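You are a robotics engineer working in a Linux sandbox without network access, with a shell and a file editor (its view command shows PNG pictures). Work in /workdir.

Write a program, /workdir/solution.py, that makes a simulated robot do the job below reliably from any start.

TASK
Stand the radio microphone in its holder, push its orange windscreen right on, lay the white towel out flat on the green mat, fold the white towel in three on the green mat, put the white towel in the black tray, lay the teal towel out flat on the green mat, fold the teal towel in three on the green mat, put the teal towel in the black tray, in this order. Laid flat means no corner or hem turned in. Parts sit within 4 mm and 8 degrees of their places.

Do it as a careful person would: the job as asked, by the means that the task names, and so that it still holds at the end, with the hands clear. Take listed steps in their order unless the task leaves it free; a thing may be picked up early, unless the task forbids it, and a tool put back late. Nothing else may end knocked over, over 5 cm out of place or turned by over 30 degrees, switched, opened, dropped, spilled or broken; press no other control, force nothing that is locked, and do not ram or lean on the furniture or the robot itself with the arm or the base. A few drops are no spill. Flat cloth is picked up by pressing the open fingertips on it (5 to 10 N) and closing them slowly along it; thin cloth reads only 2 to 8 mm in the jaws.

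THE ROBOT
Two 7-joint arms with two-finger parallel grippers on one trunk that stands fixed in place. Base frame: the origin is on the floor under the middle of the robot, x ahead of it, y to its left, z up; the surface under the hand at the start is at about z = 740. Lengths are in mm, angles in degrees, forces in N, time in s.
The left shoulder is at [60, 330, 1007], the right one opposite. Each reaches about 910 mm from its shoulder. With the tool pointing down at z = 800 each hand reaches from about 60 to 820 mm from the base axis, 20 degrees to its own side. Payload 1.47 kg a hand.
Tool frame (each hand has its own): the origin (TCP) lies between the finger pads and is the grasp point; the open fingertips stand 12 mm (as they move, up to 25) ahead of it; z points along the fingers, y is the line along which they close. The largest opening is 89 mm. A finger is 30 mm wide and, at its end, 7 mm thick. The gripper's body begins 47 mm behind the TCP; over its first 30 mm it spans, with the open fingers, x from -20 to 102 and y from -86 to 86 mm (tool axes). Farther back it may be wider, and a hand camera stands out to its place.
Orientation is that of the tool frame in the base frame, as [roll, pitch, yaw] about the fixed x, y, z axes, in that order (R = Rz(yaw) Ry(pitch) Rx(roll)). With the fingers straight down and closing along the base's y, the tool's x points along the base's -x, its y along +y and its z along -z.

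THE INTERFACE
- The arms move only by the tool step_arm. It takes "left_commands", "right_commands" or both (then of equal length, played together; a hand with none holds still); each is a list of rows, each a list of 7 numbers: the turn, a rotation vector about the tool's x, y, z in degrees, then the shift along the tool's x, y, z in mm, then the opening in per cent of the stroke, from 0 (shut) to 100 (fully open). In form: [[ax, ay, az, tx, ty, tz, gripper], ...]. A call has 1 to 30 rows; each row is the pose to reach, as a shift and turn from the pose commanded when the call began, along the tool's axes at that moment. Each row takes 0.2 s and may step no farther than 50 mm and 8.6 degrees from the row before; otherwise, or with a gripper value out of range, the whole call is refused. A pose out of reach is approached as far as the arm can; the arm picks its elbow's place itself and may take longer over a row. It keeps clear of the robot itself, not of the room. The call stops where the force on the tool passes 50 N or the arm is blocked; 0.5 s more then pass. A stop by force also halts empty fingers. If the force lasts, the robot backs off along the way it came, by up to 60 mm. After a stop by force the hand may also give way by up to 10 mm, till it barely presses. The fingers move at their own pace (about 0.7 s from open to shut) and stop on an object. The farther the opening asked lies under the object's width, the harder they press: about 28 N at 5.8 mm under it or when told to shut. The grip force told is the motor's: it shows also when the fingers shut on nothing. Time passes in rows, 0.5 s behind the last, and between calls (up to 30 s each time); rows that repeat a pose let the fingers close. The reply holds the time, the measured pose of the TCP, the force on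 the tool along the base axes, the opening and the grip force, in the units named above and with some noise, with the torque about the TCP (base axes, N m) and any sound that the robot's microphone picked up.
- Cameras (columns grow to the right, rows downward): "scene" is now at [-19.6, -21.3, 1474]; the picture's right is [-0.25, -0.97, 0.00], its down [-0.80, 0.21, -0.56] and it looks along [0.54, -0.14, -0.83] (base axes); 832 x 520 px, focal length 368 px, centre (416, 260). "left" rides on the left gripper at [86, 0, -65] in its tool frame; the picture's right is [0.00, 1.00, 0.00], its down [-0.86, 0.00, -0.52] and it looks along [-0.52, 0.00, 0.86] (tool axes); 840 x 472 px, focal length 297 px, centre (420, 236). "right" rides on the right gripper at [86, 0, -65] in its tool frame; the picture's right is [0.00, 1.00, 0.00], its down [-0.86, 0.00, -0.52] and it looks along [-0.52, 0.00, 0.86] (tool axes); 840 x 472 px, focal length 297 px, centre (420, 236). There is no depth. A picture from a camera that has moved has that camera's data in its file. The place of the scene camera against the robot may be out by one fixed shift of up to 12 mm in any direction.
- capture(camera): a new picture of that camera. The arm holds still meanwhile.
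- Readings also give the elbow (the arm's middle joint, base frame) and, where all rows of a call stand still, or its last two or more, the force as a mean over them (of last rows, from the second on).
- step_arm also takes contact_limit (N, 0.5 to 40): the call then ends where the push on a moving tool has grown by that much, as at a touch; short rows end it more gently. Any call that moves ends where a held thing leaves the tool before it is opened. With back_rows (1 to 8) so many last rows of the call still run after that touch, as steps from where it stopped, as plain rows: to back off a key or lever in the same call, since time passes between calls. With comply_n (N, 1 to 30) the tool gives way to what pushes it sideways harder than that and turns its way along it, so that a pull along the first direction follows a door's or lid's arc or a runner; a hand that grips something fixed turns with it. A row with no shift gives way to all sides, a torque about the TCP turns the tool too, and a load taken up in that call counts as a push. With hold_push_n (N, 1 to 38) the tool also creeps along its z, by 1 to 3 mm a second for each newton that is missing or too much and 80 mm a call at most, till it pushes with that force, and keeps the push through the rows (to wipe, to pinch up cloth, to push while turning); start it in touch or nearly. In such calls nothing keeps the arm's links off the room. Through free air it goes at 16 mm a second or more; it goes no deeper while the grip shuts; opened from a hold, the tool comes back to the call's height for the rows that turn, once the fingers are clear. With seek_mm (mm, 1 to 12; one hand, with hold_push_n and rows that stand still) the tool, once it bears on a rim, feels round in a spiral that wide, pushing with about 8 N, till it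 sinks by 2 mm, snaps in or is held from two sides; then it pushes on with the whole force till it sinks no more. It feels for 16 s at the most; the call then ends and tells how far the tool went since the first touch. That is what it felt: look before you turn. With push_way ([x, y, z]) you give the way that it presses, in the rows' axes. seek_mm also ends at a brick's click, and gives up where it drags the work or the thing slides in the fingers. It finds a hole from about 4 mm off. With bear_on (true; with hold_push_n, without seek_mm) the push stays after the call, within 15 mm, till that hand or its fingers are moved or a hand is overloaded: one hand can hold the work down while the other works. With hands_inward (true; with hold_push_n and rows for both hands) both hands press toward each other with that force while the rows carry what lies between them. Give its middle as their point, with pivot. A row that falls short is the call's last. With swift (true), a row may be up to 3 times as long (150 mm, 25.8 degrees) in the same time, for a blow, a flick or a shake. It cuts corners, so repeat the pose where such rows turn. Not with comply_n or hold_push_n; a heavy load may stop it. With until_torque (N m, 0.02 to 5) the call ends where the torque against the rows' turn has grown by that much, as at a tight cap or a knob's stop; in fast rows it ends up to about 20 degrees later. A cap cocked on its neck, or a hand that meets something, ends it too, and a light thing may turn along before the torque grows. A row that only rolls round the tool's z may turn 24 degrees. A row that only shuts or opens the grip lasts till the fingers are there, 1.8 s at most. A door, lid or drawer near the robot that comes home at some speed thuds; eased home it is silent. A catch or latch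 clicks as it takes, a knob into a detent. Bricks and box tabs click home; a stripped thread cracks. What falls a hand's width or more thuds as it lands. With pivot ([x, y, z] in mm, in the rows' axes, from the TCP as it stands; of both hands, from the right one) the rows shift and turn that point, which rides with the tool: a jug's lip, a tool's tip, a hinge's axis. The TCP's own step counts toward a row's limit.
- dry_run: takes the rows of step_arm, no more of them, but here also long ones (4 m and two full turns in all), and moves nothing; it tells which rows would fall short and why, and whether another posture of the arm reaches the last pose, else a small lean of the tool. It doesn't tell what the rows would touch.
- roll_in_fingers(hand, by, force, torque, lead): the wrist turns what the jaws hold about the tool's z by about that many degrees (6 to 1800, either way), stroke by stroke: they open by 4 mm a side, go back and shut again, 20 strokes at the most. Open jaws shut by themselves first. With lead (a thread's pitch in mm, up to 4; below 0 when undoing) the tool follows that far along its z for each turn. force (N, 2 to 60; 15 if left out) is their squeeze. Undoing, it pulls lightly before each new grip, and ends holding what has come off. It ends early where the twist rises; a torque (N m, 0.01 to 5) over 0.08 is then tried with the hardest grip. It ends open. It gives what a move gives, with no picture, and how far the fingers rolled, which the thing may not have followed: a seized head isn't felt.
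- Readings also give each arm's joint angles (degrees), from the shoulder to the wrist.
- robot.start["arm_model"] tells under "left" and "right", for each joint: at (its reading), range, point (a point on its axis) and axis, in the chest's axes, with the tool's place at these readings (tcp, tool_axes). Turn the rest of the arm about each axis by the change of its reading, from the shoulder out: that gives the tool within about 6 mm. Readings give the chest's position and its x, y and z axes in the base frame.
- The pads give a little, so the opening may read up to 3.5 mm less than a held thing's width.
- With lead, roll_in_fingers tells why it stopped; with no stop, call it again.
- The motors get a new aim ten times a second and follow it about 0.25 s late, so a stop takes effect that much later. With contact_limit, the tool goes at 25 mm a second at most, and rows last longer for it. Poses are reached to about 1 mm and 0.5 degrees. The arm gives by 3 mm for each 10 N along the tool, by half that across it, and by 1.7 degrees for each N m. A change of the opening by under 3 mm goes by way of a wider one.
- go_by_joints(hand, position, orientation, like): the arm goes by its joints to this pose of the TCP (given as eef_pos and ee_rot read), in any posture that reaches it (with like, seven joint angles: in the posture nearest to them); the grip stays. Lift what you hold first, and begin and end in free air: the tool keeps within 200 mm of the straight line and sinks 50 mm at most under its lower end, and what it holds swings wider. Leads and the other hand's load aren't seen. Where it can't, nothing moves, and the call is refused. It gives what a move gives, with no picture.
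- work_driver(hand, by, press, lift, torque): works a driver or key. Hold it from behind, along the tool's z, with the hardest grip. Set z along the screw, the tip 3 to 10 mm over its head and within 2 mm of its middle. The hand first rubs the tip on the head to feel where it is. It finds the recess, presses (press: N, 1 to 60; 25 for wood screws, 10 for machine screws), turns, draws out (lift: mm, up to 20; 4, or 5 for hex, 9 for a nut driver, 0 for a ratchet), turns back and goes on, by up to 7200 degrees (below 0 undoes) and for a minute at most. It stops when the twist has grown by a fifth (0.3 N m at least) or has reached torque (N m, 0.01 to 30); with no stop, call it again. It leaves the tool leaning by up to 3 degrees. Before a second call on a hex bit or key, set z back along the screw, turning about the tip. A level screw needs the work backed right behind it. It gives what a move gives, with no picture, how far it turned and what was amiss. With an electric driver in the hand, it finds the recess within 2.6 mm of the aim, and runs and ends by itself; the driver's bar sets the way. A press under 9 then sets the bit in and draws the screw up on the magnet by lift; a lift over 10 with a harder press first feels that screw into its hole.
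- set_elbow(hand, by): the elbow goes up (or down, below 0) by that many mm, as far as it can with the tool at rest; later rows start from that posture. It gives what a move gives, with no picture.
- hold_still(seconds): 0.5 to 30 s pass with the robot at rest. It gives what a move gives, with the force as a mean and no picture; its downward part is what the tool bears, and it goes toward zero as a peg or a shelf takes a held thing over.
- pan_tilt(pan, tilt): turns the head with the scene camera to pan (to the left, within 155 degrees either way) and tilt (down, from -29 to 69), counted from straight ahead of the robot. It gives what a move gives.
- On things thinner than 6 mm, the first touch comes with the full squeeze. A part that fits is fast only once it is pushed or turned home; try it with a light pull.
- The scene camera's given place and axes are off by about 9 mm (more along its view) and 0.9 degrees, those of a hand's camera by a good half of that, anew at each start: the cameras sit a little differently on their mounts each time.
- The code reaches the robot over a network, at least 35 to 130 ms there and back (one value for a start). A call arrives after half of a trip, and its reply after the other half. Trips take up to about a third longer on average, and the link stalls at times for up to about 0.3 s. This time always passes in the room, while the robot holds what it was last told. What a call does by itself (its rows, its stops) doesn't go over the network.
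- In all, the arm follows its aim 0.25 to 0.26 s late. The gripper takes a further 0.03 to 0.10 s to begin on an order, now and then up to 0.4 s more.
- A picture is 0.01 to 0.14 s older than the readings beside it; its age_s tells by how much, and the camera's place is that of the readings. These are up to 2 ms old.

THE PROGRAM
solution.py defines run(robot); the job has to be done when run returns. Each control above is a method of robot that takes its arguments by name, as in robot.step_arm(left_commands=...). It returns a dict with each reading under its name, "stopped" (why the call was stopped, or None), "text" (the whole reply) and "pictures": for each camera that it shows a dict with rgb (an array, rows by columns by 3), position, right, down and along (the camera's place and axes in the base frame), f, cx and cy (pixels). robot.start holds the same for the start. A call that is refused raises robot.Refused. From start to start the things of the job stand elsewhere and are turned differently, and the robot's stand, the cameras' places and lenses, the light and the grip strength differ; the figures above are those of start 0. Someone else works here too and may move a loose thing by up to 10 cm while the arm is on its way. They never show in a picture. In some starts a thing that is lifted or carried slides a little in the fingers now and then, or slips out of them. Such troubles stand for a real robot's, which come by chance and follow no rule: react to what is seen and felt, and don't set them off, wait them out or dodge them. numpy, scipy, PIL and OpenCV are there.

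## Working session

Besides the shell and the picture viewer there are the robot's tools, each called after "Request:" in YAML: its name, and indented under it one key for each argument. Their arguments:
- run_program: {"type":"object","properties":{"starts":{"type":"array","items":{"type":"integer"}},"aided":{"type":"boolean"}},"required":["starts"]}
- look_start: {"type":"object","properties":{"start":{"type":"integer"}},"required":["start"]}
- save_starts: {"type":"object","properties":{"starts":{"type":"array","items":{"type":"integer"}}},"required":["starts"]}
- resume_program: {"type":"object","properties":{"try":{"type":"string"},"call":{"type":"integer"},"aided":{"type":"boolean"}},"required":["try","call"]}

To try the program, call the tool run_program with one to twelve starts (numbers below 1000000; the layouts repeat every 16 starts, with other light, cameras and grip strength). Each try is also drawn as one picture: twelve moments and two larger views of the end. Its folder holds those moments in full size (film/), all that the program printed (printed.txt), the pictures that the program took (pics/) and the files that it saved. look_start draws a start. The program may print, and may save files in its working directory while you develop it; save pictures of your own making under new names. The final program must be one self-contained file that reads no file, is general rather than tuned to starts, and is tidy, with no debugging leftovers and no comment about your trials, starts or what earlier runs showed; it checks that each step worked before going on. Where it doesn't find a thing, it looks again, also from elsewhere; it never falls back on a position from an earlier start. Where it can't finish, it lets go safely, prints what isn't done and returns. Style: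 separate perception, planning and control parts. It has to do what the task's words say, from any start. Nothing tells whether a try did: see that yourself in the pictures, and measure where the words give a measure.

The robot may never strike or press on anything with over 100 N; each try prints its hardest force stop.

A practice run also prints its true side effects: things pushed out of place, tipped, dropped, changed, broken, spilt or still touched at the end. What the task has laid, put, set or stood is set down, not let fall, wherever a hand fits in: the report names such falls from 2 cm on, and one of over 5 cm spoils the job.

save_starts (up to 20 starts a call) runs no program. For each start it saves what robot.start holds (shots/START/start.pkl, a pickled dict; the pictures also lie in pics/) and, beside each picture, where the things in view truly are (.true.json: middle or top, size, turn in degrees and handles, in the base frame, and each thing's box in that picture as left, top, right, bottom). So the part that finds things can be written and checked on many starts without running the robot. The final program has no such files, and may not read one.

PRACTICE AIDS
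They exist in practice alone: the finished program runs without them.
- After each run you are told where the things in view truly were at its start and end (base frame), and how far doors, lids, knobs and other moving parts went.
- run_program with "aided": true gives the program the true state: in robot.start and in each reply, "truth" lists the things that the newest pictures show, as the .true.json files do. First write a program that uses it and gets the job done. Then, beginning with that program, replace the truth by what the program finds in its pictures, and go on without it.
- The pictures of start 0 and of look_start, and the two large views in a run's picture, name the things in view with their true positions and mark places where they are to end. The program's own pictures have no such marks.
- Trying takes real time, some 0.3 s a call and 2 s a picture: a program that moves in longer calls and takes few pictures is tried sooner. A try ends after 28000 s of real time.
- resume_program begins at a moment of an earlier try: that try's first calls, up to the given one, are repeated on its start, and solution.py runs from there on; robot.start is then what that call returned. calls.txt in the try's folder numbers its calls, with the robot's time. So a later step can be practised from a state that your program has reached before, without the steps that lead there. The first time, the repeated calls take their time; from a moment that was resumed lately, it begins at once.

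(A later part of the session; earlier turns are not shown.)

```bash
cd /workdir && sed -n 125,240p src/p2_parts.py; sed -n 1,17p src/b3_parts.py; sed -n 71,146p src/b3_parts.py;  sed -n 195,237p src/b3_parts.py; sed -n 282,291p src/b3_parts.py
```

```text
    return Part(microphone.at(microphone.length - COVER_DEPTH), microphone.axis, WINDSCREEN)


def placing(grasp, part, goal, facing=None):
    """The hand's pose that brings the part to `goal`, turned about the part's axis to the azimuth `facing`."""
    pose = grasp.turned(swing(part.axis, goal.axis), part.foot).shifted(goal.foot - part.foot)
    if facing is None:
        return pose
    return pose.turned(wrap(facing - azimuth(np.cross(UP, pose.R[:, 1]))) * goal.axis, goal.foot)


def gripping(place, R, lowest):
    """The pose that has `place` well between the pads, with the fingertips no lower than `lowest`."""
    overhang = 15 * abs(R[2, 0]) + 30 * abs(R[2, 1])
    return Pose(place, R).backed(max(10, TIP - (place[2] - lowest - overhang) / max(-R[2, 2], 0.1)))


def microphone_grasps(microphone, leans):
    down = unit(microphone.axis[2] * microphone.axis - UP)
    for roll, width, lean, along in itertools.product((0, 7, -7, 13, -13), (54, 44), leans, (88, 76, 138)):
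        R = turn(roll * microphone.axis) @ tool_axes(down, microphone.axis) @ turn([0, -lean, 0])
        place = microphone.at(along)
        grasp = gripping(place, R, place[2] - 12.5)
        if norm(grasp.p - place) < 21:
            yield grasp, width


def standing_transfers(microphone, holder, shoulder):
    """Takes the lying microphone from above, camera toward its head, and tips it up."""
    outward = azimuth(holder.foot - shoulder)
    for (grasp, width), aside in itertools.product(microphone_grasps(microphone, (20, 15, 5)), (0, 20, -20, 40)):
        release = placing(grasp, microphone, standing_in(holder), outward + aside)
        hover = release.shifted((holder.length - SOCKET_FLOOR + HOVER) * holder.axis)
        yield Transfer("right", width, grasp, lifting(grasp), arriving(hover), release)


def windscreen_grasps(windscreen, shoulder):
    """Grasps across the windscreen's middle with the jaws level, as (pose, lean), the easiest first."""
    outward = azimuth(windscreen.centre - shoulder)
    ways = itertools.product(range(-160, 161, 10), range(-20, 61, 10))
    for aside, lean in sorted(ways, key=lambda way: abs(way[0]) + 1.5 * abs(way[1] - 42)):
        yield gripping(windscreen.centre, pointing_down(outward + aside, lean), windscreen.centre[2] - 22), lean


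def covering_transfers(windscreen, microphone, shoulder):
    outward, goal = azimuth(microphone.top - shoulder), seated_on(microphone)
    for (grasp, _), aside in itertools.product(windscreen_grasps(windscreen, shoulder), (0, 20, -20)):
        toward_camera, sideways, ahead = windscreen.axis @ grasp.R
        if abs(sideways) > (0.3 if windscreen.tilt < 30 else 0.1) or toward_camera < 0.3 or ahead > 0.05:
            continue
        release = placing(grasp, windscreen, goal, outward + aside)
        hover = release.shifted((COVER_DEPTH + HOVER) * microphone.axis)
        yield Transfer("right", 76, grasp, lifting(grasp), arriving(hover), release)


def pressing_transfers(windscreen, shoulder):
    """Takes the windscreen where it sits part of the way on."""
    for grasp, _ in windscreen_grasps(windscreen, shoulder):
        yield Transfer("right", 76, grasp, [], [grasp], grasp)


def staging(hand, width, grasp, release):
    """A transfer to a place on the table, over the low things on it."""
    return Transfer(hand, width, grasp, lifting(grasp), [raised(release)], release)


def windscreen_staging_transfers(windscreen, places, shoulders):
    """Brings the windscreen to a place: upright if it can, else lying so that it is easily taken, else as it is."""
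    for place, wanted, hand in itertools.product(places, (0, 90, windscreen.tilt), reversed(HANDS)):
        outward, handy = azimuth(place - shoulders[hand]), azimuth(place - shoulders["right"])
        for grasp, own_lean in windscreen_grasps(windscreen, shoulders[hand]):
            in_hand = windscreen.axis @ grasp.R
            error, lean = min((abs(angle_between(pointing_down(0, lean) @ in_hand, UP) - wanted)
                               + 0.02 * abs(lean - own_lean), lean) for lean in range(-20, 61, 5))
            for aside in (0, 45, -45, 90, -90, 135, -135) if error < (6 if wanted == 0 else 12) else ():
                R = pointing_down(outward + aside, lean)
                if wanted == 90 and abs(wrap(azimuth(R @ in_hand) - handy)) > 110:
                    continue
                part = windscreen.carried(grasp, Pose(place, R))
                yield staging(hand, 76, grasp, Pose(place + (TABLE_Z + part.extent(-UP[None])[0]) * UP, R))


def microphone_staging_transfers(microphone, places):
    """Lays the microphone down at a place, best with its head to the right."""
    for place, hand, flip, facing in itertools.product(places, reversed(HANDS), (0, 180), (-90, 0, 90)):
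        for grasp, width in microphone_grasps(microphone, (0,)):
            grasp = grasp.turned(flip * grasp.R[:, 2], grasp.p)
            goal = Part(place + 15 * UP - 95 * heading(facing), heading(facing), MICROPHONE)
            turned = grasp.turned(wrap(facing - azimuth(microphone.axis)) * UP, grasp.p)
            yield staging(hand, width, grasp, placing(turned, microphone.carried(grasp, turned), goal))


def stands_firm(holder, board):
    return holder.tilt < 3 and not -38 < board.margin(holder.foot) < 18


def levelling_transfers(holder, room, shoulder):
    """Sets the holder on the nearest level spot: well on the board, or clear of it."""
    spots = Patch.around(holder.foot, 92, step=2).places().reshape(-1, 3)
    inside, distances = room.board.margin(spots), norm((spots - holder.centre)[:, :2])
    free = norm((spots[:, None] - room.places)[..., :2]).min(axis=1)
    costs = distances ** 2 / 50 + np.maximum(70 - free, 0) + np.where(inside > 0, 1.5 * np.maximum(32 - inside, 0), 0)
    usable = np.flatnonzero(((inside > 22) | (inside < -46)) & (free > 48) & (distances < 46))
    outward = azimuth(holder.foot - shoulder)
    for index, aside, lean in itertools.product(usable[np.argsort(costs[usable])][:30:10], (0, 20, -20, 40), (30, 45)):
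        R = turn(swing(UP, holder.axis)) @ pointing_down(outward + aside, lean)
        grasp = Pose(holder.at(37), R).backed(10)
        release = placing(grasp, holder, Part(at_height(spots[index], room.ground(spots[index])), UP, HOLDER))
        lifted = grasp.at_height(BOARD_TOP + 66)
        yield Transfer("right", 66, grasp, [lifted], [release.at_height(lifted.p[2])], release)


# ----------------------------------------------------------------------------
# Perception: microphone, holder and windscreen, which are all round about one axis
# ----------------------------------------------------------------------------

# Profiles: (height above the foot, radius)
HOLDER = np.array([(0, 39.5), (2, 40), (8, 40), (10, 38.5), (10.1, 21), (50.5, 21), (52, 20)])
MICROPHONE = np.array([(0, 13), (2, 15), (184, 15), (190, 11)], float)
WINDSCREEN = np.array([(0, 17.2), (1.5, 19.8), (5, 21.6), (13, 23.7), (24, 25.2), (33, 25.2), (44, 22.7),
                       (51, 17.8), (55, 11.3), (57, 3)])
BAND_AT = 106.0          # the middle of the microphone's orange band, from its tail
SOCKET_FLOOR = 14.0      # the microphone stands this far above the holder's foot
COVER_DEPTH = 40.5       # the windscreen goes this far over the microphone's head
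BOARD_SIZE = np.array([150.0, 230.0])
BOARD_TOP = TABLE_Z + 9


@dataclass
def orangeness(view):
    """Above zero on the windscreen and on the microphone's band."""
    return np.minimum(view.redness - 0.2, -0.33 - view.blueness)


def darkness(view):
    return (view.brightness < 62) & (abs(view.redness) < 0.11)


def agreed(views, masks, patch, z):
    """Where on a level all views that look there, and at least two, have their mask set."""
    above = np.array([view.from_above(np.where(view.blind, np.nan, mask), patch, z)
                      for view, mask in zip(views, masks)])
    return ~np.any(above < 0.5, axis=0) & (np.sum(above > 0.5, axis=0) >= 2)


def silhouette_edges(view, part, reach):
    """Places on the part's silhouette, with the outward normal and the nearest strong edge of the picture."""
    rings = part.rings()
    pixels = view.project(rings)
    low = pixels.min(axis=(0, 1)) - 3
    canvas = np.zeros(np.minimum(pixels.max(axis=(0, 1)) - low + 4, 1500).astype(int)[::-1], np.uint8)
    for pair in zip(pixels, pixels[1:]):
        cv2.fillConvexPoly(canvas, cv2.convexHull(np.round(np.vstack(pair) - low).astype(np.int32)), 1)
    contours, _ = cv2.findContours(canvas, cv2.RETR_EXTERNAL, cv2.CHAIN_APPROX_NONE)
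    if not contours:
        return np.zeros((0, 3)), np.zeros((0, 2)), np.zeros((0, 2))
    contour = ndimage.gaussian_filter1d(max(contours, key=len)[:, 0] + low, 2.0, axis=0, mode="wrap")
    normals = unit(np.roll(contour, -1, axis=0) - np.roll(contour, 1, axis=0))[:, ::-1] * [-1, 1]
    every = slice(None, None, max(2, len(contour) // 90))
    contour, normals, pixels = contour[every], normals[every], pixels.reshape(-1, 2)
    nearest = np.argmin(norm(pixels - (contour + 12 * normals)[:, None]) + 0.2 * norm(pixels - contour[:, None]), axis=1)
    places, pixels = rings.reshape(-1, 3)[nearest], pixels[nearest]
    span = max(2.5, reach * view.focal / norm(part.centre - view.pose.p))
    offsets = np.arange(-span - 1, span + 1.1, 0.5)
    probes = pixels[:, None] + offsets[:, None] * normals[:, None]
    red, green, blue = (np.gradient(sample(view.smooth[..., channel], probes), axis=1) for channel in range(3))
    change = np.sqrt(green ** 2 + 4 * (red - blue) ** 2)
    if part.profile is HOLDER:
        change = np.maximum(green, 0)
    peak = np.argmax((change * np.exp(-(offsets / span) ** 2))[:, 2:-2], axis=1) + 2
    near = np.abs(np.arange(len(offsets)) - peak[:, None]) <= 4
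    strength = np.max(change * near, axis=1)
    weights = np.maximum(change - 0.6 * strength[:, None], 1e-9) * near
    edges = pixels + (weights @ offsets / weights.sum(axis=1))[:, None] * normals
    edges[strength < 1.2] = np.nan
    visible = view.shows(places, margin=span + 2) & (sample(view.blind, probes[:, abs(offsets) < 4]).max(axis=1) == 0)
    return places[visible], normals[visible], edges[visible]


def fit_to_edges(part, views, reaches=(14, 11, 9, 6, 4, 2.5, 2.5), jaws=None):
    """Moves the part till its silhouettes lie on edges of the pictures. Also gives the share that does.

    `jaws` is the pose of a hand that holds the part midway between its fingers.
    """
    for reach in reaches:
        matches = [(view, *silhouette_edges(view, part, reach)) for view in views]
        start = Pose(part.centre, part.frame.R)
        centred = np.array([part.centre] * 2 if part.profile is WINDSCREEN else [part.foot, part.top])

        def moved(values):
            return Pose(start.p + values[:3], start.R @ turn(np.r_[values[3:], 0]))

        def misfit(values):
            end = moved(values)
            errors = [values / 30, jaws.to_tool(end.to_base(start.to_tool(centred)))[:, 1] if jaws else np.zeros(2)]
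            for view, places, normals, edges in matches:
                pixels = np.sum((view.project(end.to_base(start.to_tool(places))) - edges) * normals, axis=1)
                errors.append(np.nan_to_num(pixels, nan=9) * min(1, norm(start.p - view.pose.p) / view.focal))
            return np.concatenate(errors)

        result = least_squares(misfit, np.zeros(5), loss="cauchy", f_scale=reach / 3)
        part = part.carried(start, moved(result.x))
    return part, np.sum(np.abs(result.fun[7:]) < 1.0) / max(len(result.fun) - 7, 40)


def best_fit(guesses, views, least_share=0.5, jaws=None):
    """The best of the fits that start from these guesses, or None if none is good."""
    best = None
    for guess in guesses:
        part, share = fit_to_edges(guess, views, jaws=jaws)
        FIT(part, share)
        if share > least_share:
            best, least_share = part, share
        if share > 0.75:
            break
    return best


def with_neighbours(part, *ways):
    return [part] + [part.shifted(step * way) for way in ways for step in (-12, 12)]


def is_still_there(part, views):
    seen = best_fit([part], views, 0.35)
    return seen is not None and norm(seen.centre - part.centre) < 7


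def find_held(expected, jaws, views):
    """A held part: as expected unless the pictures clearly show that it has slid; None if they do not show it."""
    seen = best_fit(with_neighbours(expected, jaws.R[:, 0], jaws.R[:, 2]), views, 0.35, jaws)
    if seen is None:
        return None
    if expected.profile is WINDSCREEN:      # too round, between the fingers, to tell its axis
        seen = expected.shifted(seen.centre - expected.centre)
    aside = max(norm(np.cross(slide, expected.axis)) for slide in (seen.foot - expected.foot, seen.centre - expected.centre))
    return seen if aside > 2 or norm(seen.foot - expected.foot) > 4 else expected


def find_holder(views, patch):
    dark = agreed(views, [closed(darkness(view), 4) for view in views], patch, TABLE_Z + 20)
    spot = np.subtract(*(cv2.GaussianBlur(dark.astype(np.float32), (0, 0), size / patch.step) for size in (20, 50)))
    peaks = np.argwhere((spot > 0.15) & (spot == ndimage.maximum_filter(spot, int(80 / patch.step))))
    peaks = sorted(peaks, key=lambda cell: -spot[tuple(cell)])[:4]
    holder = best_fit([guess for cell in peaks for guess in
                       with_neighbours(Part(patch.place(cell, TABLE_Z + 7), UP, HOLDER), AHEAD, LEFT)], views, 0.6)
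    return holder and holder.upright_within(3)


def find_board(views, patch):
    """The blue board that the microphone lay on."""
    blue = [(abs(view.redness + 0.15) < 0.07) & (view.blueness > 0.02) for view in views]
    votes = sum(view.from_above(mask, patch, BOARD_TOP, outside=0) > 0.5 for view, mask in zip(views, blue))
    parts = blobs(closed(opened(votes >= 2, 2), 12), 12000 / patch.step ** 2)
    if not parts:
        return None
    found = Rectangle.enclosing(patch.place(np.argwhere(parts[0])))
    return Rectangle(found.centre, found.yaw, BOARD_SIZE[::1 if found.size[0] < found.size[1] else -1])
```

```bash
cd /workdir; ls; wc -l src/*.py; cat build.sh; cat src/dbg.py; cat src/d_job.py
```

```text
__pycache__
build.sh
dev.py
fake.py
fl.py
fs.py
lg.py
mont.py
mv.py
nv.py
ov.py
pics
runs
shots
sm.py
solution.py
src
start0
sub.py
t1.py
t10.py
t11.py
t2.py
t3.py
t4.py
t5.py
t6.py
t7.py
t8.py
t9.py
tmp
tr.sh
   163 src/a_head.py
   117 src/b1_mat.py
   197 src/b2_towel.py
   328 src/b3_parts.py
   120 src/b_view.py
    60 src/base0.py
   129 src/c1_station.py
   224 src/c2_microphone.py
   288 src/c3_towel.py
   173 src/c_arms.py
    27 src/d_job.py
    67 src/dbg.py
    22 src/e1.py
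    32 src/e2.py
    52 src/e3.py
    14 src/e4.py
     9 src/e4b.py
    32 src/e5.py
     3 src/e6.py
    10 src/e7.py
    12 src/e8.py
     1 src/e9.py
    29 src/kin0.py
   172 src/p1_towel.py
   236 src/p2_parts.py
    92 src/p_kin.py
  2609 total
#!/bin/bash
# usage: build.sh main.py [dbg.py]  -> solution.py
cd /workdir/src; cat a_head.py b_view.py b[0-9]_*.py p_kin.py p[0-9]_*.py c_arms.py c[0-9]_*.py "$@" > ../solution.py; python3 -m py_compile ../solution.py

import pickle as _pickle, time as _time, traceback as _tb
np.set_printoptions(precision=1, suppress=True, linewidth=200)
def OUT(*a):
    with open('trace.txt', 'a') as f: f.write(' '.join(map(str, a)) + '\n')
class Spy:
    def __init__(s, robot):
        s.robot = robot; s.start = dict(robot.start); s.Refused = robot.Refused; s.n = 0; s.t0 = _time.time(); s.seen = {}; s.log = []
        if 'arm_model' not in s.start or 'left_eef_pos' not in s.start:
            s.start.update(robot.hold_still(seconds=0.5)); s.n += 1
            s.start.setdefault('arm_model', ARM_MODEL)
        s.read = {k: v for k, v in s.start.items() if k not in ('pictures', 'text', 'truth')}
        s.note(robot.start)
    def note(s, r):
        for t in r.get('truth') or []: s.seen[t['name']] = t
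    def save(s):
        _pickle.dump(s.log, open('log.pkl', 'wb'))
    def __getattr__(s, name):
        def f(**kw):
            s.n += 1
            try: r = getattr(s.robot, name)(**kw)
            except s.Refused as e:
                OUT('#%d %s REFUSED %s' % (s.n, name, e)); raise
            s.note(r)
            if 'left_eef_pos' in r: s.read.update({k: v for k, v in r.items() if k not in ('pictures', 'text', 'truth')})
            if name == 'dry_run': OUT('#%d dry' % s.n, r['text'][:150])
            elif name == 'capture':
                c = kw['camera']; p = dict(r['pictures'][c]); p['rgb'] = cv2.imencode('.png', p['rgb'])[1]
                s.log.append(dict(n=s.n, cam=c, pic=p, truth=dict(s.seen), read=dict(s.read)))
                OUT('#%d capture %s [%d]' % (s.n, c, len(s.log) - 1))
            else:
                hs = [h for h in HANDS if h + '_commands' in kw or kw.get('hand') == h or name == 'hold_still']
                extra = [l for l in r['text'].split('\n') if not l.startswith(('left_', 'right_', 'time', 'chest', 'head', 'left joints', 'right joints'))]
                o = {k: (np.round(v, 1).tolist() if isinstance(v, (list, float)) else v) for k, v in kw.items() if 'commands' not in k and k not in ('hand', 'position', 'orientation', 'like')}
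                rows = max([len(v) for k, v in kw.items() if 'commands' in k] or [0])
                OUT('#%d %s%s t=%.0f/%.0f' % (s.n, name[:4], rows or '', s.read['time'], _time.time() - s.t0), o or '',
                    *['%s %s q%s f%s gap %s/%.0f' % (h[0].upper(), np.round(s.read[h + '_eef_pos'], 1).tolist(), ','.join('%.0f' % q for q in s.read[h + '_joint angles']), np.round(r.get(h + '_mean force', s.read[h + '_force']), 1).tolist(), s.read[h + '_finger_gap'], s.read[h + '_grip_force']) for h in hs],
                    ' | '.join(extra).replace("the force on the tool changed by as much as was asked; the commanded pose now lies on the row's line, as far along as the tool got", 'TOUCH'))
            return r
        return f
_run = run
def run(robot):
    global SPY
    SPY = Spy(robot)
    try: _run(SPY)
    except Exception: OUT("EXC", " < ".join("%s:%d" % (f.name, f.lineno) for f in _tb.extract_tb(__import__("sys").exc_info()[2])[::-1]), _tb.format_exc().splitlines()[-1])
    finally: SPY.save()
ARM_MODEL = {'left': {'at': [-74.5, -19.64, 37.22, 111.47, 11.76, 84.55, 139.93], 'range': [[-175.0, 175.0], [-116.0, 118.0], [-175.0, 175.0], [-3.0, 181.0], [-175.0, 175.0], [-95.0, 178.0], [-175.0, 175.0]], 'point': [[60.0, 330.0, 0.0], [60.0, 330.0, 0.0], [33.7, 235.1, 276.0], [74.8, 264.5, 290.0], [351.5, 476.5, 332.8], [351.5, 476.5, 332.8], [409.6, 525.4, 235.7]], 'axis': [[0.0, 0.0, -1.0], [-0.9636, 0.2673, 0.0], [0.0898, 0.3239, -0.9418], [-0.6151, 0.7618, 0.2033], [-0.7618, -0.6407, 0.0956], [-0.6436, 0.7654, 0.0004], [0.0007, 0.0001, 1.0]], 'slides': [False, False, False, False, False, False, False], 'tcp': [409.5, 525.4, 85.9], 'tool_axes': [[-1.0, 0.0001, 0.0007], [0.0001, 1.0, -0.0001], [-0.0007, -0.0001, -1.0]]}, 'right': {'at': [73.2, -45.52, -39.52, 122.62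, -27.12, 94.92, -139.37], 'range': [[-175.0, 175.0], [-116.0, 118.0], [-175.0, 175.0], [-3.0, 181.0], [-175.0, 175.0], [-95.0, 178.0], [-175.0, 175.0]], 'point': [[60.0, -330.0, 0.0], [60.0, -330.0, 0.0], [-0.4, -530.1, 205.3], [39.8, -512.6, 234.2], [317.2, -321.0, 332.3], [317.2, -321.0, 332.3], [374.8, -271.4, 235.3]], 'axis': [[0.0, 0.0, 1.0], [-0.9573, 0.289, 0.0], [-0.2062, -0.683, 0.7007], [-0.6096, 0.6498, 0.454], [0.7559, 0.6491, 0.0858], [-0.6515, 0.7587, -0.0001], [0.0001, 0.0, -1.0]], 'slides': [False, False, False, False, False, False, False], 'tcp': [374.9, -271.4, 85.5], 'tool_axes': [[-1.0, -0.0003, -0.0001], [-0.0003, 1.0, 0.0], [0.0001, 0.0, -1.0]]}}
def NOTE(towel, kind, promise, pinches):
    t = SPY.seen.get(towel.colour + ' towel', {}); o = towel.outline; b = o.fitted_box()
    OUT('>>', towel.colour, kind, '%.2f cov %.2f box' % (promise, o.coverage), b.size, 'dev %.0f' % np.abs(b.margin(o.places)).max(), np.array(t.get('own_corners', []), int).tolist(), t.get('lies_open'), t.get('top_z'))
    SPY.log.append(dict(cam='note', n=SPY.n, colour=towel.colour, kind=kind, promise=promise, pinches=[(p.edge, p.inward, p.bite, p.width) for p in pinches], patch=(o.patch.origin, o.patch.shape, o.patch.step)))
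    SPY.save()
def print(*a): OUT('PRINT', *a)

def FIT(p, s): FIT.last = s
NAMES = dict(holder='microphone holder', microphone='radio microphone', windscreen='foam windscreen')
def _nm(p): return 'holder' if p.profile is HOLDER else 'microphone' if p.profile is MICROPHONE else 'windscreen'
def _err(p):
    if p is None: return 'None'
    t = SPY.seen.get(NAMES[_nm(p)])
    return '%s t%.0f' % (p.centre - t['centre'] if t else p.centre, p.tilt)
def KIT(k):
    OUT('>> KIT', *['%s %s t%s %s;' % (n[0], SPY.seen.get(N, {}).get('centre'), SPY.seen.get(N, {}).get('tilt'), _err(getattr(k, n)) if k else '') for n, N in NAMES.items()]); SPY.save()
def LINE(*ps): KIT(None); OUT('>> LINE exp/seen/base/again', *map(_err, ps))
def CAL(station): SPY.log.append(dict(cam='cal', mat=(station.mat.centre, station.mat.yaw), mounts=station.mounts, casts=station.casts, tray=(station.tray.centre, station.tray.yaw)))
TRIES = 2
# ----------------------------------------------------------------------------
# The job
# ----------------------------------------------------------------------------

def run(robot):
    station = Station(robot)
    microphone = Microphone(station)
    towels = [Towel(station, "white", slot=54.0), Towel(station, "teal", slot=-54.0)]
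    try:
        station.prepare()
        CAL(station)
        microphone.stand()
        microphone.cover()
        for towel in towels:
            towel.put_away()
        if not towels[0].is_stowed():
            towels[0].stage = Towel.CRUMPLED
            towels[0].put_away()
        microphone.survey()
        microphone.cover()
    except Trouble as trouble:
        print(f"Stopping: {trouble}.")
    with contextlib.suppress(Trouble):
        if station.mat:
            station.let_go_safely()
    undone = [step for worker in (microphone, *towels) for step in worker.left_to_do()]
    print("Not done: " + "; ".join(undone) + "." if undone else "The job is done.")
```

```bash
cd /workdir; cat src/a_head.py src/b_view.py src/b1_mat.py
```

```text
"""Set up a radio microphone, then lay out, fold and stow two towels, with two arms.

The file has five parts: geometry, perception (pictures in, places out), planning
(places in, poses out), control (poses in, robot calls out) and the job itself.
Lengths are in mm, angles in degrees, forces in N; places are in the base frame.
"""
import contextlib
import copy
import itertools
from dataclasses import dataclass, replace
from functools import partial

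import cv2
import numpy as np
from scipy import ndimage
from scipy.optimize import least_squares
from scipy.spatial.transform import Rotation

HANDS = ("left", "right")
SIDE = {"left": 1.0, "right": -1.0}
OTHER = {"left": "right", "right": "left"}
AHEAD, LEFT, UP = np.eye(3)

TABLE_Z = 740.0
STROKE = 89.0            # largest opening of the jaws
TIP = 25.0               # the shut fingertips stand this far ahead of the TCP
HAND_CAMERA = np.array([86.0, 0.0, -65.0])
FINGER_ROW = 272         # a hand camera sees its own open fingers from this row down
MAT_SIZE = np.array([430.0, 520.0])
TOWEL_SIDE = 300.0


class Trouble(Exception):
    """A step cannot be done as planned."""


class OutOfReach(Trouble):
    """The arms cannot take the planned way."""


# ----------------------------------------------------------------------------
# Geometry
# ----------------------------------------------------------------------------

def norm(v):
    return np.linalg.norm(v, axis=-1)


def unit(v):
    v = np.asarray(v, float)
    return v / np.maximum(norm(v), 1e-9)[..., None]


def angle_between(a, b):
    return np.degrees(np.arccos(np.clip(np.sum(unit(a) * unit(b), axis=-1), -1, 1)))


def azimuth(v):
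    return np.degrees(np.arctan2(v[1], v[0]))


def heading(degrees):
    return np.array([np.cos(np.radians(degrees)), np.sin(np.radians(degrees)), 0.0])


def wrap(degrees, period=360.0):
    return (degrees + period / 2) % period - period / 2


def at_height(p, z):
    return np.array([p[0], p[1], z], float)


def level(v):
    return at_height(v, 0.0)


def turn(rotation_vector):
    return Rotation.from_rotvec(rotation_vector, degrees=True).as_matrix()


def turn_vector(matrix):
    return Rotation.from_matrix(matrix).as_rotvec(degrees=True)


def swing(a, b):
    """The shortest rotation vector that takes direction a to direction b."""
    return unit(np.cross(a, b)) * angle_between(a, b)


def tool_axes(fingers, camera_side):
    """Tool orientation with z along `fingers` and x toward `camera_side`."""
    z = unit(fingers)
    x = unit(camera_side - z * np.dot(camera_side, z))
    return np.column_stack([x, np.cross(z, x), z])


def pointing_down(camera_azimuth, lean=0.0):
    """Fingers down, then swung by `lean` toward the camera's side."""
    return tool_axes(-UP, heading(camera_azimuth)) @ turn([0, lean, 0])


def hand_boxes(width):
    """The hand as boxes (low corner, high corner) in tool axes: four for the fingers, three for the body."""
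    half, tip = width / 2, TIP - 13 * abs(width / STROKE) ** 3.5
    fingers = np.array([[(-15, half, -5), (15, half + 9, tip)], [(-16, half, -47), (16, half + 22, -5)]])
    body = [[(-20, -half - 42, -77), (20, half + 42, -47)], [(20, -30, -110), (110, 30, -47)],
            [(-40, -58, -190), (45, 58, -77)]]
    return np.vstack([fingers, np.sort(fingers * [1, -1, 1], axis=1), body])


def box_corners(boxes):
    return np.array([list(itertools.product(*box.T)) for box in boxes])


@dataclass
class Pose:
    p: np.ndarray
    R: np.ndarray

    def shifted(self, by):
        return Pose(self.p + by, self.R)

    def backed(self, distance):
        return self.shifted(-distance * self.R[:, 2])

    def at_height(self, z):
        return Pose(at_height(self.p, z), self.R)

    def turned(self, rotation_vector, about):
        T = turn(rotation_vector)
        return Pose(about + T @ (self.p - about), T @ self.R)

    def to_base(self, point):
        return self.p + point @ self.R.T

    def to_tool(self, point):
        return (point - self.p) @ self.R

    @property
    def tip(self):
        return self.p + TIP * self.R[:, 2]


ORIGIN = Pose(np.zeros(3), np.eye(3))


def tip_pose(tip, R):
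    """The pose that puts the shut fingertips at `tip`."""
    return Pose(tip - TIP * R[:, 2], R)


def roll_between(a, b):
    """The turn about the fingers that is left once they have been swung from pose a to pose b."""
    return turn_vector((turn(swing(a.R[:, 2], b.R[:, 2])) @ a.R).T @ b.R)[2]


def between(a, b, fractions, extra_roll=0.0):
    """Poses on the straight way from a to b; `extra_roll` of 360 rolls the other way round."""
    tilt, roll = swing(a.R[:, 2], b.R[:, 2]), roll_between(a, b) + extra_roll
    return [Pose(a.p + f * (b.p - a.p), turn(f * tilt) @ a.R @ turn(f * roll * UP)) for f in fractions]


# ----------------------------------------------------------------------------
# Perception: cameras and colours
# ----------------------------------------------------------------------------

@dataclass
class Patch:
    """A level rectangle of the table as a picture: rows run along x, columns along y."""
    origin: np.ndarray
    shape: tuple
    step: float = 1.0

    @classmethod
    def around(cls, centre, size, step=1.0):
        size = np.broadcast_to(size, 2)
        return cls(np.asarray(centre[:2]) - size / 2, tuple((size / step).astype(int) + 1), step)

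    def place(self, cells, z=TABLE_Z):
        xy = self.origin + np.asarray(cells, float) * self.step
        return np.concatenate([xy, np.full(xy.shape[:-1] + (1,), z)], axis=-1)

    def places(self, z=TABLE_Z):
        return self.place(np.moveaxis(np.indices(self.shape), 0, -1), z)

    def read(self, image, places):
        cells = (np.asarray(places)[..., :2] - self.origin) / self.step
        return sample(image, cells[..., ::-1])


def sample(image, pixels):
    """Values of a one-channel image at (column, row) places between its pixels."""
    pixels = np.asarray(pixels, float)
    values = ndimage.map_coordinates(np.asarray(image, np.float32), pixels.reshape(-1, 2).T[::-1],
                                     order=1, mode="nearest")
    return values.reshape(pixels.shape[:-1])


class View:
    """One picture with its camera; `mount` corrects the camera's turn and shift, `cast` its colours."""

    def __init__(self, camera, picture, mount=np.zeros(6), cast=(0.0, 0.0)):
        self.camera = camera
        self.rgb = np.asarray(picture["rgb"])
        axes = np.column_stack([picture[name] for name in ("right", "down", "along")])
        self.given = Pose(np.array(picture["position"], float), turn(turn_vector(axes)))
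        self.focal = picture["f"]
        self.centre = np.array([picture["cx"], picture["cy"]]) - 0.5
        self.remount(mount)
        smooth = cv2.GaussianBlur(self.rgb.astype(np.float32), (0, 0), 0.7)
        red, green, blue = np.moveaxis(np.log(smooth + 4), -1, 0)
        self.smooth = smooth
        self.brightness = smooth.mean(axis=-1)
        self.redness, self.blueness = red - green - cast[0], blue - green - cast[1]
        self.blind = np.zeros(self.brightness.shape, np.uint8)

    def blank_out(self, corners):
        """Marks what a convex body covers."""
        if np.min(self.pose.to_tool(corners)[:, 2]) > 10:
            cv2.fillConvexPoly(self.blind, cv2.convexHull(np.round(self.project(corners)).astype(np.int32)), 1)

    def without(self, places):
        """A copy in which the thing that fills these places does not count."""
        view = copy.copy(self)
        view.blind = self.blind.copy()
        view.blank_out(places.reshape(-1, 3))
        return view

    def remount(self, mount):
        self.pose = Pose(self.given.to_base(mount[3:]), self.given.R @ turn(mount[:3]))

    def project(self, points):
        local = (np.asarray(points) - self.pose.p) @ self.pose.R
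        return self.centre + self.focal * local[..., :2] / np.maximum(local[..., 2:], 1.0)

    def shows(self, points, margin=3):
        pixels = self.project(points)
        return np.all((pixels >= margin) & (pixels < np.array(self.rgb.shape[1::-1]) - margin), axis=-1)

    def rays(self, pixels):
        offsets = (np.asarray(pixels, float) - self.centre) / self.focal
        return unit(np.concatenate([offsets, np.ones(offsets.shape[:-1] + (1,))], axis=-1) @ self.pose.R.T)

    def on_level(self, pixels, z):
        rays = self.rays(pixels)
        return self.pose.p + rays * (z - self.pose.p[2]) / np.minimum(rays[..., 2:], -1e-3)

    def from_above(self, image, patch, z=TABLE_Z, outside=np.nan):
        pixels = self.project(patch.places(z)).astype(np.float32)
        return cv2.remap(np.asarray(image, np.float32), pixels, None, cv2.INTER_LINEAR, borderValue=[outside] * 4)


def disc(radius):
    return cv2.getStructuringElement(cv2.MORPH_ELLIPSE, (2 * radius + 1, 2 * radius + 1))


def opened(mask, radius):
    return cv2.morphologyEx(mask.astype(np.uint8), cv2.MORPH_OPEN, disc(radius)) > 0


def closed(mask, radius):
    return cv2.morphologyEx(mask.astype(np.uint8), cv2.MORPH_CLOSE, disc(radius)) > 0


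def grown(mask, radius):
    return cv2.dilate(mask.astype(np.uint8), disc(radius)) > 0


def blobs(mask, least_area):
    """The connected parts of a mask, largest first."""
    _, labels, stats, _ = cv2.connectedComponentsWithStats(mask.astype(np.uint8), connectivity=4)
    areas = stats[1:, cv2.CC_STAT_AREA]
    return [labels == 1 + index for index in np.argsort(-areas) if areas[index] >= least_area]


def depth_inside(mask):
    """Distance to the mask's edge in pixels, positive inside."""
    inside, outside = (cv2.distanceTransform(part.astype(np.uint8), cv2.DIST_L2, cv2.DIST_MASK_PRECISE)
                       for part in (mask, ~mask))
    return np.clip(np.where(mask, inside - 0.5, 0.5 - outside), -1e3, 1e3)


# ----------------------------------------------------------------------------
# Perception: the mat, which also serves to calibrate the cameras
# ----------------------------------------------------------------------------

@dataclass
class Rectangle:
    centre: np.ndarray
    yaw: float
    size: np.ndarray

    @classmethod
    def enclosing(cls, places):
        """The smallest rectangle round the places, its first side the one nearer to the x axis."""
        centre, size, yaw = cv2.minAreaRect(np.ascontiguousarray(places[:, :2], np.float32))
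        swapped = abs(wrap(yaw, 180)) > 45
        return cls(at_height(centre, TABLE_Z), wrap(yaw, 90), np.array(size[::-1] if swapped else size))

    @property
    def axes(self):
        return np.array([heading(self.yaw), heading(self.yaw + 90)])

    def to_base(self, local):
        return self.centre + np.asarray(local, float) @ self.axes

    def to_local(self, places):
        return (places - self.centre) @ self.axes.T

    def margin(self, places):
        """How far the places lie inside the rectangle."""
        return np.min(self.size / 2 - np.abs(self.to_local(places)), axis=-1)


def mat_coloured(view):
    return (view.redness < -0.2) & (view.blueness < -0.18) & (view.brightness > 25)


def find_mat(view):
    patch = Patch.around([450, -100], np.array([900, 1500]), step=3)
    parts = blobs(opened(view.from_above(mat_coloured(view), patch, outside=0) > 0.5, 3), 1500)
    if not parts:
        return None
    found = Rectangle.enclosing(patch.place(np.argwhere(np.any(parts, axis=0))))
    return Rectangle(found.centre, found.yaw, MAT_SIZE) if np.all(abs(found.size - MAT_SIZE) < 45) else None


def mat_marks(view, mat, with_grid):
    """Pixels on the mat's edges and grid lines, as rows of (column, row, mat axis, place on that axis)."""
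    reach = 8 if with_grid else 30
    across, along = np.arange(-reach, reach + 0.1, 0.5), np.arange(-15.0, 16, 2)
    greenness = view.smooth[..., 1] - view.smooth[..., 0]
    green, marks = mat_coloured(view), []
    for axis in (0, 1):
        half, other = mat.size[axis] / 2, mat.size[1 - axis] / 2 // 50 * 50
        grid = np.arange(-150.0, 151, 50) if with_grid else []
        for line, station in itertools.product([-half, half, *grid], np.arange(25 - other, other, 50)):
            outward = mat.axes[axis] * (np.sign(line) or 1)
            middle = mat.centre + line * mat.axes[axis] + station * mat.axes[1 - axis]
            places = middle + across[:, None, None] * outward + along[:, None] * mat.axes[1 - axis]
            if not view.shows(places).all():
                continue
            pixels = view.project(places)
            on_mat, brightness = sample(green, pixels).mean(axis=1), sample(view.brightness, pixels)
            if brightness.min() < 40:
                continue
            if abs(line) == half:
                if on_mat[:4].min() < 0.9 or on_mat[-4:].max() > 0.1:
                    continue
                rise = -np.gradient(sample(greenness, pixels).mean(axis=1))
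            else:
                rise = brightness.mean(axis=1)
                rise = rise - np.linspace(rise[:4].mean(), rise[-4:].mean(), len(rise))
                if on_mat[[0, -1]].min() < 0.9 or not 3 < rise.max() < 90:
                    continue
            weights = np.maximum(rise - 0.5 * rise.max(), 0)
            offset = np.average(across, weights=weights)
            if np.average((across - offset) ** 2, weights=weights) < 9:
                marks.append([*view.project(middle + offset * outward), axis, line])
    return np.array(marks).reshape(-1, 4)


def calibrate(views, mat):
    """Fits the mat's place and each camera's mounting error to pictures of the mat."""
    cameras = ("scene",) + HANDS
    spread = np.repeat([[1.0, 12.0], [0.5, 4.0], [0.5, 4.0]], 3, axis=1).ravel()

    def apply(values):
        mounts = dict(zip(cameras, values[3:].reshape(3, 6)))
        for view in views:
            view.remount(mounts[view.camera])
        return Rectangle(at_height(values, TABLE_Z), values[2], MAT_SIZE), mounts

    def misfit(values, all_marks):
        trial, _ = apply(values)
        errors = [values[3:] / spread]
        for view, marks in zip(views, all_marks):
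            local = trial.to_local(view.on_level(marks[:, :2], TABLE_Z))
            errors.append(np.where(marks[:, 2] == 0, *local.T) - marks[:, 3])
        return np.concatenate(errors)

    values = np.r_[mat.centre[:2], mat.yaw, np.zeros(18)]
    for with_grid in (False, True):
        mat, _ = apply(values)
        all_marks = [mat_marks(view, mat, with_grid) for view in views]
        values = least_squares(misfit, values, args=(all_marks,), loss="soft_l1", x_scale="jac").x
    return apply(values)


def colour_cast(view, mat):
    """Redness and blueness of the grey table round the mat."""
    places = Patch.around(mat.centre, mat.size + 70, step=4).places()
    ring = places[(mat.margin(places) < -10) & view.shows(places)]
    redness, blueness, brightness = (sample(image, view.project(ring))
                                     for image in (view.redness, view.blueness, view.brightness))
    grey = (brightness > 70) & (abs(redness) < 0.2)
    return np.median(redness[grey]), np.median(blueness[grey])
```

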